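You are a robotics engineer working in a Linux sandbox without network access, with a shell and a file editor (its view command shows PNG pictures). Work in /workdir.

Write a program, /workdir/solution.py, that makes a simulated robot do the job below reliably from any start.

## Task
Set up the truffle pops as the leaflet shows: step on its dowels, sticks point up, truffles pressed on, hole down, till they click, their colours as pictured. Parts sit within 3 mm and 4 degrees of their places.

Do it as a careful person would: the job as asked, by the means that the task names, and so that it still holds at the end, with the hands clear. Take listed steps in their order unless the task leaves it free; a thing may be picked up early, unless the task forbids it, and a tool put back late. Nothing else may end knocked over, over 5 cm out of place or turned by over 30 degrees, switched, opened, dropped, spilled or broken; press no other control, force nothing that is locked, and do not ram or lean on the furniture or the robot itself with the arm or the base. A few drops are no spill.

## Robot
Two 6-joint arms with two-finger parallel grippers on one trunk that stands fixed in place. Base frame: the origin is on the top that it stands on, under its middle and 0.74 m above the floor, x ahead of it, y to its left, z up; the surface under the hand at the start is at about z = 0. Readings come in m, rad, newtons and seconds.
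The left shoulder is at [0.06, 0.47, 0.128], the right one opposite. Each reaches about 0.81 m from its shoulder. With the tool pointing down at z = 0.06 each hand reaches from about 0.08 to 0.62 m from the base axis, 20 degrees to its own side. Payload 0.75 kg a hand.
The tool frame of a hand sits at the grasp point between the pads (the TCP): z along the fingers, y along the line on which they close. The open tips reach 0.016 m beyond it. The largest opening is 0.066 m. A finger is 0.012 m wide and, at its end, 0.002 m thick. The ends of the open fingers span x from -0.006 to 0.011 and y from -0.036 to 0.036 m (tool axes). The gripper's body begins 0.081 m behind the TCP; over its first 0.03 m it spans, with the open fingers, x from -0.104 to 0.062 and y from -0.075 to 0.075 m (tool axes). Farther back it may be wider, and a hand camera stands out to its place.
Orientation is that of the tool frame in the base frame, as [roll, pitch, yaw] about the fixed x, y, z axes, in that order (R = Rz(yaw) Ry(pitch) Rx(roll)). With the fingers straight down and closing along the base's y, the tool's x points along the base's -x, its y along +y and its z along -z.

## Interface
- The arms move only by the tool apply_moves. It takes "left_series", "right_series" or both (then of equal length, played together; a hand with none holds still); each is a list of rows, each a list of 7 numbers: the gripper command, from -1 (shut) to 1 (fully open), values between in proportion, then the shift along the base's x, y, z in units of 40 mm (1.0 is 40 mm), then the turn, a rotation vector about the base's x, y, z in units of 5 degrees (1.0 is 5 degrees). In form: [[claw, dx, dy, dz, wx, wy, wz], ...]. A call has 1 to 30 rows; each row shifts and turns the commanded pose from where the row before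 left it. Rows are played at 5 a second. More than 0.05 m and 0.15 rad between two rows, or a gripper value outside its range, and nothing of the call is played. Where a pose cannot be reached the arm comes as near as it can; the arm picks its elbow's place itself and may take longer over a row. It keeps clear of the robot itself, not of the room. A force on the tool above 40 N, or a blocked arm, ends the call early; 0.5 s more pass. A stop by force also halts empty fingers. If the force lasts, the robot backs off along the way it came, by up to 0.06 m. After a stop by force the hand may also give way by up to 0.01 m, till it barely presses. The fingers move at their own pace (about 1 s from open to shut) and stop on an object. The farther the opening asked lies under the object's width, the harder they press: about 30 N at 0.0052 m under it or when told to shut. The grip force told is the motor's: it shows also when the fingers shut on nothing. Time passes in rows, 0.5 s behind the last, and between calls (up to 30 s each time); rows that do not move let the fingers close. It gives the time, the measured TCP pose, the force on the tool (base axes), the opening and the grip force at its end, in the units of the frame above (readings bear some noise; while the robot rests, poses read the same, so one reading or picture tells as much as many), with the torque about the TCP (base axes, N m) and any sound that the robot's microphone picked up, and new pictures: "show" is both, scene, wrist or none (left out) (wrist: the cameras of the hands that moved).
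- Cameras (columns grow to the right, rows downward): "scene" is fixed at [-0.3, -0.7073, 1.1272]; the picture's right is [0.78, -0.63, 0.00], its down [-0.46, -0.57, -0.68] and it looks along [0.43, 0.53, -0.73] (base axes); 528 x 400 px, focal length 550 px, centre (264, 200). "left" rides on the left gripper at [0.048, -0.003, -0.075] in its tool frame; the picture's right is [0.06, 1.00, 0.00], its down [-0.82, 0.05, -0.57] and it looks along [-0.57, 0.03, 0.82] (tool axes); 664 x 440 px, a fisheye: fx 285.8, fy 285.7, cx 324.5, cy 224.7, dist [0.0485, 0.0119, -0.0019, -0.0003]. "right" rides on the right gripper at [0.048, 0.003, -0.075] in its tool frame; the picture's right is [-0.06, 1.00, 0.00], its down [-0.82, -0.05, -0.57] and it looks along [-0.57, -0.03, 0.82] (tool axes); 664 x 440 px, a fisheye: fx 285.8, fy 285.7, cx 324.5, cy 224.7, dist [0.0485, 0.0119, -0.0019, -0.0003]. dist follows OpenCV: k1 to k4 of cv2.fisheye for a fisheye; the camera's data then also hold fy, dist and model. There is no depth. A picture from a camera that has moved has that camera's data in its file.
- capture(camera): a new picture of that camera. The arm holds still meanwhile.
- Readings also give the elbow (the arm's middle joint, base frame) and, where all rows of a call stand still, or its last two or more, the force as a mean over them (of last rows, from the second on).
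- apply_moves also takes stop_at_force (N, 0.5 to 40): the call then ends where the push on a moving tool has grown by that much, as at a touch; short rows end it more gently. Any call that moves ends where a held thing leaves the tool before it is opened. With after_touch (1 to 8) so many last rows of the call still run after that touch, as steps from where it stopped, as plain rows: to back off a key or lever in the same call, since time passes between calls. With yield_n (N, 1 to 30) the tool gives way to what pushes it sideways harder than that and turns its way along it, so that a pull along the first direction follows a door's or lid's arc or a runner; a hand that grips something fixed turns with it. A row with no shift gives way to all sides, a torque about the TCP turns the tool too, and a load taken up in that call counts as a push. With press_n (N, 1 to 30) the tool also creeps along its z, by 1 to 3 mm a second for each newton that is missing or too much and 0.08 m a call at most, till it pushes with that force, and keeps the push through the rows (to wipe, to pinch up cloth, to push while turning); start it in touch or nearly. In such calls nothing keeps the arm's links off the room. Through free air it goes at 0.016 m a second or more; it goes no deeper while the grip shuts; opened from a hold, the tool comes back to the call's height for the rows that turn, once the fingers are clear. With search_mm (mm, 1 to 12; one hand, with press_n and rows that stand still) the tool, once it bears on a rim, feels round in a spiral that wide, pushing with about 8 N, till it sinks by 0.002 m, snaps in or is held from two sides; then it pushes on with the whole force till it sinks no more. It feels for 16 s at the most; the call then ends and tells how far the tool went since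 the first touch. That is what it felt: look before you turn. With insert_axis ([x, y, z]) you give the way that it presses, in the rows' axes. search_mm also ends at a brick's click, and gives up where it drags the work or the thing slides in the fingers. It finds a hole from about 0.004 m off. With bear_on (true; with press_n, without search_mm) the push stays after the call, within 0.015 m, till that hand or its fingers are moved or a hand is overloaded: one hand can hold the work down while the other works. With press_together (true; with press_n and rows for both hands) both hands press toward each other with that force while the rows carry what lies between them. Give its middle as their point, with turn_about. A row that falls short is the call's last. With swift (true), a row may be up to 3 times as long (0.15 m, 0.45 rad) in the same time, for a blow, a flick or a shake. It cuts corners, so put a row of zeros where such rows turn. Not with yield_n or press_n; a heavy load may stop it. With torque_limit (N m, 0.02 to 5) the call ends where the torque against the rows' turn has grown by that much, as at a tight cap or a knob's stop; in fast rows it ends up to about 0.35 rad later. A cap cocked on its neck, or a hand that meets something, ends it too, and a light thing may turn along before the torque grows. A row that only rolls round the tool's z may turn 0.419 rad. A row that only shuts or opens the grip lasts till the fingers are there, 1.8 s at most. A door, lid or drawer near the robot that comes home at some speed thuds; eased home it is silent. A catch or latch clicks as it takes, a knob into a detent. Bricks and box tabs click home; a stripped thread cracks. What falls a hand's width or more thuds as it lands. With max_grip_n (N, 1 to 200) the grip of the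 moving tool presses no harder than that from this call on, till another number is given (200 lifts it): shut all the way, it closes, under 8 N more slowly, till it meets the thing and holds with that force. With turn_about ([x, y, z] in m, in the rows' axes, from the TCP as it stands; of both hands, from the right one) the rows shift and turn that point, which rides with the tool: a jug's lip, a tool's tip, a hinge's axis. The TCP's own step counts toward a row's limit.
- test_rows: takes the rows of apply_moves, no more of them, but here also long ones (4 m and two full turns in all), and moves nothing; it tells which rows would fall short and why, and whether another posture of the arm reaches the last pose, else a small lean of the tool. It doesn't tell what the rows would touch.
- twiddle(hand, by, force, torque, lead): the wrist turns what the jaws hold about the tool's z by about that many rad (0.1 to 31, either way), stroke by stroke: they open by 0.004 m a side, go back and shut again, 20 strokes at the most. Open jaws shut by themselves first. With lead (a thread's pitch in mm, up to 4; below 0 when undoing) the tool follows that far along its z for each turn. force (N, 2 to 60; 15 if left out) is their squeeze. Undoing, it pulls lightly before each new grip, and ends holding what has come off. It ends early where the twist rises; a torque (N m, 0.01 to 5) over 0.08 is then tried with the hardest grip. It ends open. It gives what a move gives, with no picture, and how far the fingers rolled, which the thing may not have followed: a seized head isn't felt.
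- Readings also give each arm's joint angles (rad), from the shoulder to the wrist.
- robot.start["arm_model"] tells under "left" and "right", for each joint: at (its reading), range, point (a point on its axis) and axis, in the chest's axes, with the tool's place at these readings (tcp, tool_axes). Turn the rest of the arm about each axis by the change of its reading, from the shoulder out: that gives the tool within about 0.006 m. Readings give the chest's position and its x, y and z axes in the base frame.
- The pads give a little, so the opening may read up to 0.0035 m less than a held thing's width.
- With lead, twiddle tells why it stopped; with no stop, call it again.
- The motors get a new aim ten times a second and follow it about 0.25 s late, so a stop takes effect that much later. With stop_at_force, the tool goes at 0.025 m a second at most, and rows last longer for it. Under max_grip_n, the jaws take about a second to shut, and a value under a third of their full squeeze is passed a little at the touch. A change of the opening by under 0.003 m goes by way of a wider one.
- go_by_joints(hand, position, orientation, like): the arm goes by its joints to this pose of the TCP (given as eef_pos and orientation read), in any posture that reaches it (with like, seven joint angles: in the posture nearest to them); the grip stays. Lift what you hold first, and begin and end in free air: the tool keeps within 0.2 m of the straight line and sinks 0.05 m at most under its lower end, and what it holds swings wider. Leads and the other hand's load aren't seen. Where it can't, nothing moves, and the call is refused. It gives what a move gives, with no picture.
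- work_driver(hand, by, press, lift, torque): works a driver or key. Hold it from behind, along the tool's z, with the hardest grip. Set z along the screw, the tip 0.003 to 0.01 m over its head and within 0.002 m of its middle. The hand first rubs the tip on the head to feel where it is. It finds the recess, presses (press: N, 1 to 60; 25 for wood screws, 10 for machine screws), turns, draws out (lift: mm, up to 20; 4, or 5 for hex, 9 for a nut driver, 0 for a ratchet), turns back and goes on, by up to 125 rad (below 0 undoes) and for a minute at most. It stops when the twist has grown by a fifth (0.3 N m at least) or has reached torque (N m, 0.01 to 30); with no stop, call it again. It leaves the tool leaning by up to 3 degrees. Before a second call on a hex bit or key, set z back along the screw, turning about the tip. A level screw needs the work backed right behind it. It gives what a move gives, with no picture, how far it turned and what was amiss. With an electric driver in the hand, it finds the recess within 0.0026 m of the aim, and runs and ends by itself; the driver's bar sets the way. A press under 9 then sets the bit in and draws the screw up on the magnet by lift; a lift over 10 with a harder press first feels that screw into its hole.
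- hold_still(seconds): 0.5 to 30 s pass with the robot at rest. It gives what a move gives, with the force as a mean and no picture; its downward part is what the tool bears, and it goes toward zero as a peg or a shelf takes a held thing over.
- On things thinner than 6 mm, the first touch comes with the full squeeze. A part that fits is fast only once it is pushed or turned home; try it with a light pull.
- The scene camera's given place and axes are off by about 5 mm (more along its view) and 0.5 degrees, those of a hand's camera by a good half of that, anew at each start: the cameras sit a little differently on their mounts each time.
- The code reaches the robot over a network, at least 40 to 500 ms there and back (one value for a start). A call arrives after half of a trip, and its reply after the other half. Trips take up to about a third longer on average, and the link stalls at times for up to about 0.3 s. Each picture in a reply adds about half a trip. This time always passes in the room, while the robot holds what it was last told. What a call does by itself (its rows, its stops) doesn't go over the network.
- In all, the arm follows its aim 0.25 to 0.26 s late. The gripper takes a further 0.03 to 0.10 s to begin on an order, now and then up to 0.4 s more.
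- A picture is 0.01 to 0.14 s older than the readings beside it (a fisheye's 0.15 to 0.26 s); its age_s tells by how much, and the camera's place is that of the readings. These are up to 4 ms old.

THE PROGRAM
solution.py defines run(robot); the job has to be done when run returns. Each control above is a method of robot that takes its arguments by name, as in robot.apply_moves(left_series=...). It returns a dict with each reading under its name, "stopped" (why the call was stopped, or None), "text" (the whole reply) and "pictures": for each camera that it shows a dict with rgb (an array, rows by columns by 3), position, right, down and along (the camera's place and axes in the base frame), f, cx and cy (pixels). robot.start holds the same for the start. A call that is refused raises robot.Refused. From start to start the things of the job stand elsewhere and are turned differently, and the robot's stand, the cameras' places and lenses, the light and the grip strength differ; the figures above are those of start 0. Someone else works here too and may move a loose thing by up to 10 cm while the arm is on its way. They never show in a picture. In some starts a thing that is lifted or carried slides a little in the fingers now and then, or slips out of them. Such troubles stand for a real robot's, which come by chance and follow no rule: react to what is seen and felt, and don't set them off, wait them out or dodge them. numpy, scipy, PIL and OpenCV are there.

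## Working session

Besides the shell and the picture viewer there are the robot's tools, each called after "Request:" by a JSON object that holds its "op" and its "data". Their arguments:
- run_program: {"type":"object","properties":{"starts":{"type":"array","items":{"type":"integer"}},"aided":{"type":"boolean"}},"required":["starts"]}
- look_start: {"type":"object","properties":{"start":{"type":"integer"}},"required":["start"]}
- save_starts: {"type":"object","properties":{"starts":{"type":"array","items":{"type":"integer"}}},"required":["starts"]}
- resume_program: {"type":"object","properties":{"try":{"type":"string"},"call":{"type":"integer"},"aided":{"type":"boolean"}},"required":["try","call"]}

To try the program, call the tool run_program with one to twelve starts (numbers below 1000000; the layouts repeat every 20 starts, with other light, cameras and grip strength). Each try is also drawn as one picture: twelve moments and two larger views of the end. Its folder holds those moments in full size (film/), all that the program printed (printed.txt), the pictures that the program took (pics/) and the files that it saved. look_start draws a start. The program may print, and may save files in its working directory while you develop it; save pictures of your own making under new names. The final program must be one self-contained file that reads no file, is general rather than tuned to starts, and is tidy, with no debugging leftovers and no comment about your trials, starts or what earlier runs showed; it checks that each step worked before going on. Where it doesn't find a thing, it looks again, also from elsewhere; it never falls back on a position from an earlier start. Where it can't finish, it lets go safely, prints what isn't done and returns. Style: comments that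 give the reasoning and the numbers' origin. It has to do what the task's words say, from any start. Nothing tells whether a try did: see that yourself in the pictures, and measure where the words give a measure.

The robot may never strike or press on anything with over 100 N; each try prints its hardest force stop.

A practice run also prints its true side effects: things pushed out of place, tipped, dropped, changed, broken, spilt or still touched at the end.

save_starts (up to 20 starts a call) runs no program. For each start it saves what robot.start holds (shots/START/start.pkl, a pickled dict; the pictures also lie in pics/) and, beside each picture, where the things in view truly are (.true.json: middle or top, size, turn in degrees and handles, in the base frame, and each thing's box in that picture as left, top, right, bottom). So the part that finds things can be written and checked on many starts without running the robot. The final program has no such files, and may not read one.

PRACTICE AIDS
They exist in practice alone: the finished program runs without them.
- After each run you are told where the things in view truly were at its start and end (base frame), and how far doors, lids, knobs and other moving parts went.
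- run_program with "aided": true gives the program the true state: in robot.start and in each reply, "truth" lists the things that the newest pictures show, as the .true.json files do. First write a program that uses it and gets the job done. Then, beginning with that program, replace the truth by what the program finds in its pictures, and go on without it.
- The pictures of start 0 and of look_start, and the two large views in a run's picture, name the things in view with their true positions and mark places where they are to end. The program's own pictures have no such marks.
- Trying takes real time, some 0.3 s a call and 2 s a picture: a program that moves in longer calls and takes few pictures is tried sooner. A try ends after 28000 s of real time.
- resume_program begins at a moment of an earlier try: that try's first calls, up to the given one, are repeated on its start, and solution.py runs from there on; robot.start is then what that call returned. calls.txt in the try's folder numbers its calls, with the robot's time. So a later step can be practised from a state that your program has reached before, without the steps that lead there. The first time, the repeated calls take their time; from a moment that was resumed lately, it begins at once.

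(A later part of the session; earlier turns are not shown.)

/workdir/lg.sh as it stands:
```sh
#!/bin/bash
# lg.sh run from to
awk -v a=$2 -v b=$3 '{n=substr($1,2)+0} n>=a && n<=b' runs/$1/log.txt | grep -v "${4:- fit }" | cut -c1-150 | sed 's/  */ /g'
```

Request:
{"op": "run_program", "data": {"starts": [40,41,42,44,47,51], "aided": true}}

```text
start 40: the program ran to its end; ended at 614 s after 244 calls; force stops 0; side effects: none; picture: runs/016_start40/film.png
truly, at the start (base frame, m): pop stand middle [0.2, 0.093, 0.034], turned -141.0 degrees; upper step middle [0.461, 0.28, 0.029], turned 89.0 degrees; pop stick middle [0.309, 0.363, 0.07], turned -90.0 degrees; pop stick middle [0.309, 0.321, 0.07], turned -90.0 degrees; pop stick middle [0.309, 0.279, 0.07], turned -90.0 degrees; pop stick middle [0.309, 0.237, 0.07], turned -90.0 degrees; pop stick middle [0.359, 0.363, 0.07], turned -90.0 degrees; pop stick middle [0.359, 0.321, 0.07], turned -90.0 degrees; pop stick middle [0.359, 0.279, 0.07], turned -90.0 degrees; pop stick middle [0.359, 0.237, 0.07], turned -90.0 degrees; raspberry truffle middle [0.365, -0.386, 0.015], turned -128.0 degrees; cocoa truffle middle [0.254, -0.232, 0.03], turned -154.0 degrees; almond truffle middle [0.401, -0.022, 0.029], turned 13.0 degrees; raspberry truffle middle [0.395, 0.052, 0.029], turned -178.0 degrees; almond truffle middle [0.445, -0.147, 0.029], turned -86.0 degrees; raspberry truffle middle [0.381, -0.154, 0.033], turned 136.0 degrees
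truly, at the end (base frame, m): pop stand middle [0.2, 0.093, 0.034], turned -141.0 degrees; upper step middle [0.218, 0.071, 0.055], turned 39.0 degrees; pop stick middle [0.178, -0.125, 0.017], turned 82.0 degrees; pop stick middle [0.155, 0.02, 0.102], turned -96.0 degrees; pop stick middle [0.239, 0.088, 0.102], turned -52.0 degrees; raspberry truffle middle [0.365, -0.386, 0.015], turned -128.0 degrees; cocoa truffle middle [0.254, -0.232, 0.03], turned -154.0 degrees; almond truffle middle [0.401, -0.022, 0.029], turned 13.0 degrees; raspberry truffle middle [0.395, 0.052, 0.029], turned -178.0 degrees; almond truffle middle [0.445, -0.147, 0.029], turned -86.0 degrees; raspberry truffle middle [0.381, -0.154, 0.033], turned 136.0 degrees; cocoa truffle middle [0.384, -0.315, 0.033], turned 134.0 degrees; almond truffle middle [0.229, -0.344, 0.029], turned -99.0 degrees; stick holder middle [0.332, 0.303, 0.028], turned -90.0 degrees; chilling tray middle [0.339, -0.208, 0.02], turned -90.0 degrees; white cutting board middle [0.314, 0.06, 0.007], turned -90.0 degrees
Setback: dropped.
The stick has slipped out of the left hand.
Setback: the stick has turned in the fingers.
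Setback: the stick has turned in the fingers.
Setback: the stick doesn't go right down.
Setback: the stick doesn't go right down.
Setback: the stick doesn't go right down.
Setback: dropped.
The stick has slipped out of the left hand.
Setback: stopped in row 7 (left hand): the held thing left the tool; the commanded pose is now the measured one.
The stick has slipped out of the left hand.
Not done: place 1 has no stick; place 3 has no stick; place 5 has no stick; place 6 has no stick; place 7 has no stick; place 8 has no stick; place 1 has no truffle; place 2 has no truffle; place 3 has no truffle; place 4 has no truffle; place 5 has no truffle; place 6 has no truffle; place 7 has no truffle; place 8 has no truffle; the pops aren't checked.

start 41: the program ran to its end; ended at 686 s after 249 calls; force stops 0; side effects: none; picture: runs/016_start41/film.png
truly, at the start (base frame, m): pop stand middle [0.199, -0.004, 0.034], turned -64.0 degrees; upper step middle [0.434, 0.062, 0.029], turned -99.0 degrees; pop stick middle [0.303, 0.301, 0.07], turned -91.0 degrees; pop stick middle [0.302, 0.259, 0.07], turned -91.0 degrees; pop stick middle [0.301, 0.217, 0.07], turned -91.0 degrees; pop stick middle [0.301, 0.175, 0.07], turned -91.0 degrees; pop stick middle [0.353, 0.301, 0.07], turned -91.0 degrees; pop stick middle [0.352, 0.259, 0.07], turned -91.0 degrees; pop stick middle [0.351, 0.217, 0.07], turned -91.0 degrees; pop stick middle [0.351, 0.175, 0.07], turned -91.0 degrees; raspberry truffle middle [0.229, -0.343, 0.029], turned -91.0 degrees; cocoa truffle middle [0.225, -0.232, 0.029], turned -146.0 degrees; almond truffle middle [0.244, -0.483, 0.016], turned -33.0 degrees; raspberry truffle middle [0.42, -0.323, 0.029], turned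 4.0 degrees; almond truffle middle [0.162, -0.207, 0.029], turned -166.0 degrees; raspberry truffle middle [0.317, -0.289, 0.033], turned -78.0 degrees
truly, at the end (base frame, m): pop stand middle [0.199, -0.004, 0.034], turned -64.0 degrees; upper step middle [0.322, 0.175, 0.064], turned 83.0 degrees; pop stick middle [0.305, 0.269, 0.045], turned 6.0 degrees; pop stick middle [0.299, 0.26, 0.07], turned -92.0 degrees; pop stick middle [0.302, 0.219, 0.07], turned -90.0 degrees; pop stick middle [0.299, 0.179, 0.07], turned -75.0 degrees; pop stick middle [0.354, 0.301, 0.07], turned -75.0 degrees; pop stick middle [0.353, 0.26, 0.07], turned -93.0 degrees; pop stick middle [0.351, 0.218, 0.07], turned -85.0 degrees; pop stick middle [0.351, 0.176, 0.07], turned -75.0 degrees; raspberry truffle middle [0.229, -0.343, 0.029], turned -91.0 degrees; cocoa truffle middle [0.225, -0.232, 0.029], turned -146.0 degrees; almond truffle middle [0.244, -0.483, 0.016], turned -33.0 degrees; raspberry truffle middle [0.42, -0.323, 0.029], turned 4.0 degrees; almond truffle middle [0.162, -0.207, 0.029], turned -166.0 degrees; raspberry truffle middle [0.317, -0.289, 0.033], turned -78.0 degrees
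Setback: dropped.
The stick has slipped out of the left hand.
Setback: the stick doesn't go right down.
Setback: the stick has turned in the fingers.
Setback: the stick doesn't go right down.
Setback: the holder isn't to be seen.
Setback: the holder isn't to be seen.
Setback: the holder isn't to be seen.
Setback: the holder isn't to be seen.
Setback: the holder isn't to be seen.
Not done: place 1 has no stick; place 2 has no stick; place 3 has no stick; place 4 has no stick; place 5 has no stick; place 6 has no stick; place 7 has no stick; place 8 has no stick; place 1 has no truffle; place 2 has no truffle; place 3 has no truffle; place 4 has no truffle; place 5 has no truffle; place 6 has no truffle; place 7 has no truffle; place 8 has no truffle; the pops aren't checked.

start 42: the program ran to its end; ended at 447 s after 182 calls; force stops 0; side effects: none; picture: runs/016_start42/film.png
truly, at the start (base frame, m): pop stand middle [0.165, 0.086, 0.034], turned 101.0 degrees; upper step middle [0.384, 0.057, 0.029], turned -90.0 degrees; pop stick middle [0.304, 0.36, 0.07], turned -90.0 degrees; pop stick middle [0.304, 0.318, 0.07], turned -90.0 degrees; pop stick middle [0.304, 0.276, 0.07], turned -90.0 degrees; pop stick middle [0.304, 0.234, 0.07], turned -90.0 degrees; pop stick middle [0.354, 0.36, 0.07], turned -90.0 degrees; pop stick middle [0.354, 0.318, 0.07], turned -90.0 degrees; pop stick middle [0.354, 0.276, 0.07], turned -90.0 degrees; pop stick middle [0.354, 0.234, 0.07], turned -90.0 degrees; raspberry truffle middle [0.318, 0.13, 0.029], turned -83.0 degrees; cocoa truffle middle [0.471, -0.195, 0.029], turned -165.0 degrees; almond truffle middle [0.196, -0.219, 0.029], turned 51.0 degrees; raspberry truffle middle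 [0.297, -0.312, 0.033], turned -71.0 degrees; almond truffle middle [0.455, -0.288, 0.029], turned 159.0 degrees; raspberry truffle middle [0.201, -0.434, 0.015], turned 172.0 degrees
truly, at the end (base frame, m): pop stand middle [0.163, 0.086, 0.034], turned 100.0 degrees; upper step middle [0.133, 0.081, 0.054], turned -80.0 degrees; pop stick middle [0.297, 0.362, 0.07], turned -90.0 degrees; pop stick middle [0.125, 0.108, 0.101], turned 59.0 degrees; pop stick middle [0.299, 0.28, 0.07], turned -89.0 degrees; pop stick middle [0.297, 0.236, 0.07], turned -90.0 degrees; pop stick middle [0.347, 0.361, 0.07], turned -90.0 degrees; pop stick middle [0.347, 0.319, 0.07], turned -90.0 degrees; pop stick middle [0.143, 0.002, 0.102], turned -95.0 degrees; pop stick middle [0.134, 0.055, 0.102], turned -178.0 degrees; raspberry truffle middle [0.318, 0.13, 0.029], turned -83.0 degrees; cocoa truffle middle [0.471, -0.195, 0.029], turned -165.0 degrees; almond truffle middle [0.196, -0.219, 0.029], turned 51.0 degrees; raspberry truffle middle [0.297, -0.312, 0.033], turned -71.0 degrees; almond truffle middle [0.455, -0.288, 0.029], turned 159.0 degrees; raspberry truffle middle [0.201, -0.434, 0.015], turned 172.0 degrees
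Setback: stopped in row 11 (left hand): the held thing left the tool; the commanded pose is now the measured one.
The step has slipped out of the left hand.
Setback: dropped.
The stick has slipped out of the left hand.
Setback: dropped.
The stick has slipped out of the left hand.
Not done: place 4 has no stick; place 5 has no stick; place 6 has no stick; place 7 has no stick; place 8 has no stick; place 1 has no truffle; place 2 has no truffle; place 3 has no truffle; place 4 has no truffle; place 5 has no truffle; place 6 has no truffle; place 7 has no truffle; place 8 has no truffle; the pops aren't checked.

start 44: the program ran to its end; ended at 431 s after 170 calls; force stops 0; side effects: none; picture: runs/016_start44/film.png
truly, at the start (base frame, m): pop stand middle [0.236, 0.004, 0.034], turned -89.0 degrees; upper step middle [0.432, 0.039, 0.029], turned 96.0 degrees; pop stick middle [0.292, 0.308, 0.07], turned -89.0 degrees; pop stick middle [0.292, 0.266, 0.07], turned -89.0 degrees; pop stick middle [0.293, 0.224, 0.07], turned -89.0 degrees; pop stick middle [0.293, 0.182, 0.07], turned -89.0 degrees; pop stick middle [0.342, 0.308, 0.07], turned -89.0 degrees; pop stick middle [0.342, 0.266, 0.07], turned -89.0 degrees; pop stick middle [0.343, 0.224, 0.07], turned -89.0 degrees; pop stick middle [0.343, 0.182, 0.07], turned -89.0 degrees; raspberry truffle middle [0.209, -0.363, 0.029], turned 103.0 degrees; cocoa truffle middle [0.417, -0.369, 0.03], turned 133.0 degrees; almond truffle middle [0.282, -0.285, 0.033], turned -44.0 degrees; raspberry truffle middle [0.139, 0.01, 0.029], turned -68.0 degrees; almond truffle middle [0.381, -0.508, 0.015], turned -158.0 degrees; raspberry truffle middle [0.469, -0.244, 0.029], turned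 101.0 degrees
truly, at the end (base frame, m): pop stand middle [0.236, 0.004, 0.034], turned -89.0 degrees; upper step middle [0.265, 0.004, 0.055], turned 91.0 degrees; pop stick middle [0.264, 0.085, 0.102], turned -10.0 degrees; pop stick middle [0.267, -0.077, 0.102], turned -75.0 degrees; pop stick middle [0.266, -0.023, 0.102], turned -57.0 degrees; pop stick middle [0.291, 0.182, 0.07], turned -88.0 degrees; pop stick middle [0.337, 0.31, 0.07], turned -88.0 degrees; pop stick middle [0.338, 0.268, 0.07], turned -88.0 degrees; pop stick middle [0.339, 0.226, 0.07], turned -88.0 degrees; pop stick middle [0.341, 0.184, 0.07], turned -88.0 degrees; raspberry truffle middle [0.209, -0.363, 0.029], turned 103.0 degrees; cocoa truffle middle [0.417, -0.369, 0.03], turned 133.0 degrees; almond truffle middle [0.282, -0.285, 0.033], turned -44.0 degrees; raspberry truffle middle [0.139, 0.01, 0.029], turned -68.0 degrees; almond truffle middle [0.381, -0.508, 0.015], turned -158.0 degrees; raspberry truffle middle [0.469, -0.244, 0.029], turned 101.0 degrees
Setback: dropped.
The stick has slipped out of the left hand.
Setback: dropped.
The stick has slipped out of the left hand.
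Not done: place 2 has no stick; place 5 has no stick; place 6 has no stick; place 7 has no stick; place 8 has no stick; place 1 has no truffle; place 2 has no truffle; place 3 has no truffle; place 4 has no truffle; place 5 has no truffle; place 6 has no truffle; place 7 has no truffle; place 8 has no truffle; the pops aren't checked.

start 47: the program ran to its end; ended at 679 s after 224 calls; force stops 0; side effects: none; picture: runs/016_start47/film.png
truly, at the start (base frame, m): pop stand middle [0.188, -0.163, 0.034], turned 86.0 degrees; upper step middle [0.389, -0.04, 0.029], turned -90.0 degrees; pop stick middle [0.309, 0.263, 0.07], turned -90.0 degrees; pop stick middle [0.309, 0.221, 0.07], turned -90.0 degrees; pop stick middle [0.309, 0.179, 0.07], turned -90.0 degrees; pop stick middle [0.309, 0.137, 0.07], turned -90.0 degrees; pop stick middle [0.359, 0.263, 0.07], turned -90.0 degrees; pop stick middle [0.359, 0.221, 0.07], turned -90.0 degrees; pop stick middle [0.359, 0.179, 0.07], turned -90.0 degrees; pop stick middle [0.359, 0.137, 0.07], turned -90.0 degrees; raspberry truffle middle [0.302, -0.09, 0.029], turned -69.0 degrees; cocoa truffle middle [0.381, -0.354, 0.033], turned 13.0 degrees; almond truffle middle [0.318, -0.143, 0.029], turned -89.0 degrees; raspberry truffle middle [0.459, -0.089, 0.029], turned -127.0 degrees; almond truffle middle [0.445, -0.309, 0.029], turned 18.0 degrees; raspberry truffle middle [0.428, -0.413, 0.029], turned -145.0 degrees
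truly, at the end (base frame, m): pop stand middle [0.188, -0.163, 0.034], turned 86.0 degrees; upper step middle [0.159, -0.161, 0.055], turned -94.0 degrees; pop stick middle [0.139, -0.044, 0.016], turned -93.0 degrees; pop stick middle [0.157, -0.188, 0.102], turned -94.0 degrees; pop stick middle [0.165, -0.08, 0.102], turned -60.0 degrees; pop stick middle [0.154, -0.242, 0.102], turned 12.0 degrees; pop stick middle [0.355, 0.266, 0.07], turned -90.0 degrees; pop stick middle [0.355, 0.224, 0.07], turned -90.0 degrees; pop stick middle [0.355, 0.182, 0.07], turned -90.0 degrees; pop stick middle [0.355, 0.14, 0.07], turned -90.0 degrees; raspberry truffle middle [0.302, -0.09, 0.029], turned -69.0 degrees; cocoa truffle middle [0.381, -0.354, 0.033], turned 13.0 degrees; almond truffle middle [0.318, -0.143, 0.029], turned -89.0 degrees; raspberry truffle middle [0.459, -0.089, 0.029], turned -127.0 degrees; almond truffle middle [0.445, -0.309, 0.029], turned 18.0 degrees; raspberry truffle middle [0.428, -0.413, 0.029], turned -145.0 degrees
Setback: dropped.
The stick has slipped out of the left hand.
Setback: dropped.
The stick has slipped out of the left hand.
Not done: place 3 has no stick; place 5 has no stick; place 6 has no stick; place 7 has no stick; place 8 has no stick; place 1 has no truffle; place 2 has no truffle; place 3 has no truffle; place 4 has no truffle; place 5 has no truffle; place 6 has no truffle; place 7 has no truffle; place 8 has no truffle; the pops aren't checked.

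start 51: the program ran to its end; ended at 424 s after 158 calls; force stops 0; side effects: none; picture: runs/016_start51/film.png
truly, at the start (base frame, m): pop stand middle [0.299, 0.072, 0.034], turned -90.0 degrees; upper step middle [0.439, 0.072, 0.029], turned -90.0 degrees; pop stick middle [0.359, 0.375, 0.07], turned -90.0 degrees; pop stick middle [0.359, 0.333, 0.07], turned -90.0 degrees; pop stick middle [0.359, 0.291, 0.07], turned -90.0 degrees; pop stick middle [0.359, 0.249, 0.07], turned -90.0 degrees; pop stick middle [0.409, 0.375, 0.07], turned -90.0 degrees; pop stick middle [0.409, 0.333, 0.07], turned -90.0 degrees; pop stick middle [0.409, 0.291, 0.07], turned -90.0 degrees; pop stick middle [0.409, 0.249, 0.07], turned -90.0 degrees; raspberry truffle middle [0.485, -0.222, 0.029], turned 96.0 degrees; cocoa truffle middle [0.486, -0.081, 0.029], turned -105.0 degrees; almond truffle middle [0.36, -0.225, 0.033], turned -134.0 degrees; raspberry truffle middle [0.493, 0.027, 0.029], turned -89.0 degrees; almond truffle middle [0.472, -0.34, 0.029], turned -96.0 degrees; raspberry truffle middle [0.214, 0.029, 0.029], turned 89.0 degrees
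truly, at the end (base frame, m): pop stand middle [0.299, 0.072, 0.034], turned -90.0 degrees; upper step middle [0.328, 0.072, 0.055], turned -90.0 degrees; pop stick middle [0.328, 0.045, 0.102], turned -72.0 degrees; pop stick middle [0.328, -0.009, 0.102], turned -105.0 degrees; pop stick middle [0.325, 0.158, 0.12], turned -62.0 degrees; pop stick middle [0.358, 0.249, 0.07], turned -90.0 degrees; pop stick middle [0.408, 0.375, 0.07], turned -90.0 degrees; pop stick middle [0.408, 0.333, 0.07], turned -90.0 degrees; pop stick middle [0.408, 0.291, 0.07], turned -90.0 degrees; pop stick middle [0.408, 0.249, 0.07], turned -90.0 degrees; cocoa truffle middle [0.486, -0.081, 0.029], turned -105.0 degrees; almond truffle middle [0.36, -0.225, 0.033], turned -134.0 degrees; raspberry truffle middle [0.493, 0.027, 0.029], turned -89.0 degrees; almond truffle middle [0.472, -0.34, 0.029], turned -96.0 degrees; raspberry truffle middle [0.214, 0.029, 0.029], turned 89.0 degrees; cocoa truffle middle [0.292, -0.236, 0.029], turned 143.0 degrees
Setback: dropped.
The stick has slipped out of the left hand.
Setback: dropped.
The stick has slipped out of the left hand.
Not done: place 2 has no stick; place 5 has no stick; place 6 has no stick; place 7 has no stick; place 8 has no stick; place 1 has no truffle; place 2 has no truffle; place 3 has no truffle; place 4 has no truffle; place 5 has no truffle; place 6 has no truffle; place 7 has no truffle; place 8 has no truffle; the pops aren't checked.
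```

```bash
cd /workdir; ./lg.sh 016_start41 20 75 | grep -v settle | head -90
```

```text
[22 78] SURVEY ['almond', 'raspberry', 'cocoa', 'almond', 'raspberry', 'cocoa', 'almond', 'raspberry'] [ 0.535 -0.131 0.054] 8 41 TRUE d[ 1.2 -1.4 -6
[22 78] merit 20.8
[30 96] grip step tries 3 miss [ 1.8 -2.6 0.3] opening 0.0436
[32 100] merit 13.8
[40 117] over [-0. -0.7 12.9] [ 0.5 -0.3 -0.1] [ 0.1 0.2 13. ] TRUE d[ 2.1 -2.1 -1.9] z0.067 yaw-64.0 tilt0
[40 117] MISSED step 0
[43 123] over [-0.1 -0. 12.8] [ 0. -0.4 -0. ] [-0.3 1.4 12.7] TRUE d[ 2.8 -3. -2. ] z0.067 yaw-64.0 tilt1
[43 123] MISSED step 0
[46 129] over [-0.9 0.1 12.9] [ 0. -0.1 -0.1] [-1. 0.8 11.6] TRUE d[ 2.4 -2.1 -1.3] z0.068 yaw-64.0 tilt1
[46 129] MISSED step 0.0015
[52 142] over [ 1.1 -1.1 8.4] [-0.1 0.1 -0. ] [ 0.3 -3.1 2.3] TRUE d[ 2. -1.8 -1.2] z0.064 yaw-65.0 tilt2
[53 143] over [ 0.7 -0.8 0.3] [-0.2 -0. -0.1] [ 0.6 -2.5 9.2] TRUE d[ 1.9 -2.6 -1.1] z0.056 yaw-65.0 tilt2
[56 148] merit 22.1
[56 148] STICK left holder 7 -> 3 lean 25
[58 154] socket TRUE d[ 5.1 -3.7 -0. ] z0.07 yaw-91.0 tilt0
[59 157] socket TRUE d[ 4.5 -3.4 0.1] z0.07 yaw-91.0 tilt0
[60 159] socket TRUE d[ 4.3 -3.5 0.1] z0.07 yaw-91.0 tilt0
[61 160] grip stick tries 1 miss [0.5 0.7 0.4] opening 0.0035
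[61 160] socket TRUE d[ 3.4 -2.5 0.1] z0.07 yaw-91.0 tilt0
[61 160] leans [-0. -1.6 0. ] TRUE d[ 3.7 -3.6 0.1] z0.07 yaw-91.0 tilt0
[63 165] merit 12.0
[65 170] >> heard: thud
[66 171] DROPPED 0.7258483376083579 [270.3 39.2 208.1]
[66 171] SETBACK dropped
[75 197] stick? False 25
```

View /workdir/runs/016_start41/film.png

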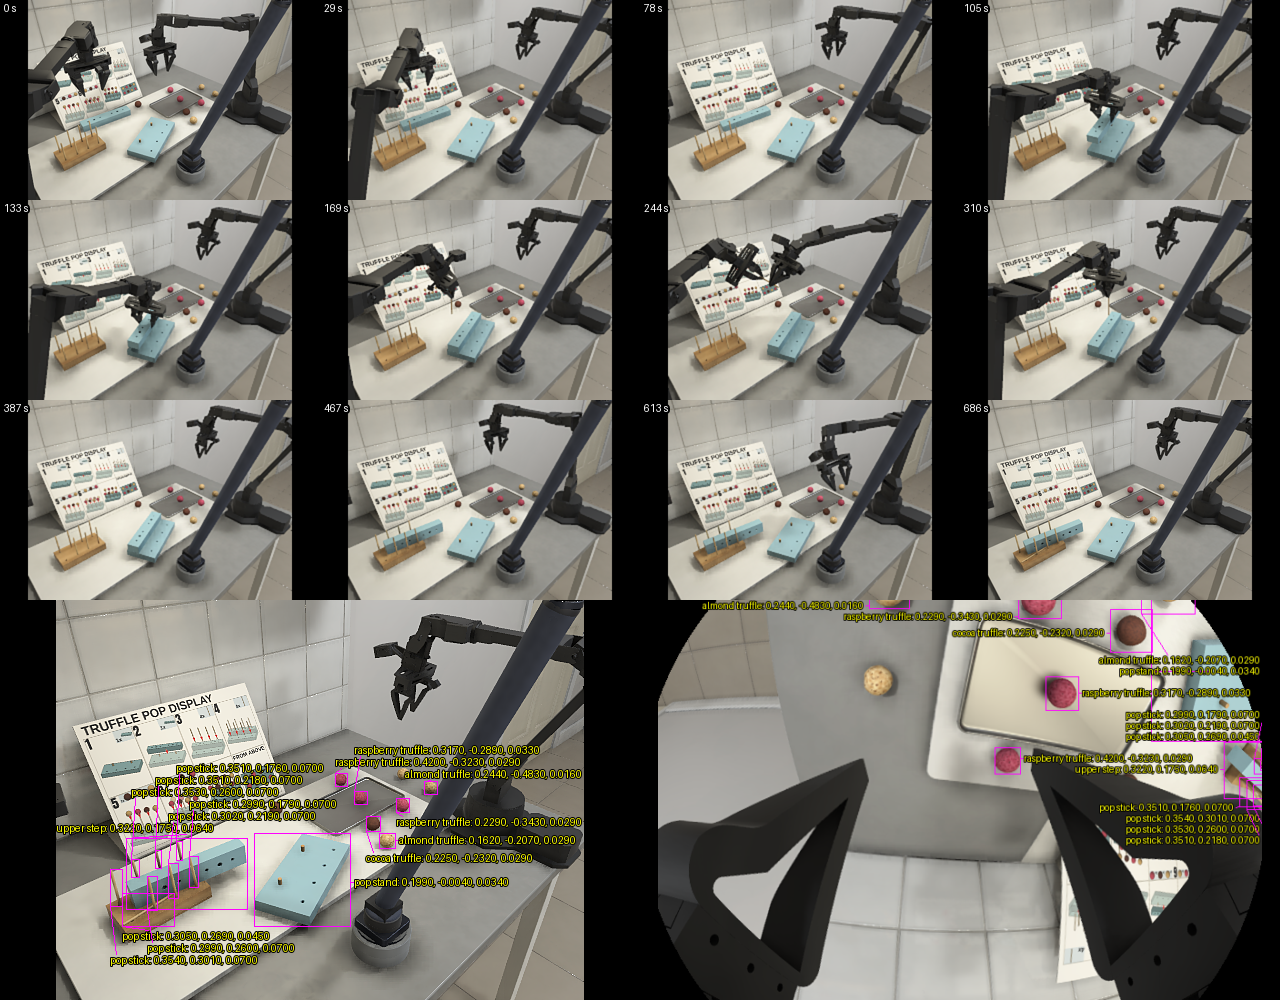

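```bash
cd /workdir && wc -l src/*.py dev.py && cat lg.sh
```

```text
   108 src/10_geom.py
    62 src/20_chain.py
   259 src/30_view.py
   369 src/40_shapes.py
   252 src/50_arm.py
    86 src/60_room.py
   354 src/70_bench.py
   150 src/80_handling.py
   575 src/90_job.py
    78 dev.py
  2293 total
#!/bin/bash
# lg.sh run from to
awk -v a=$2 -v b=$3 '{n=substr($1,2)+0} n>=a && n<=b' runs/$1/log.txt | grep -v "${4:- fit }" | cut -c1-150 | sed 's/  */ /g'
```

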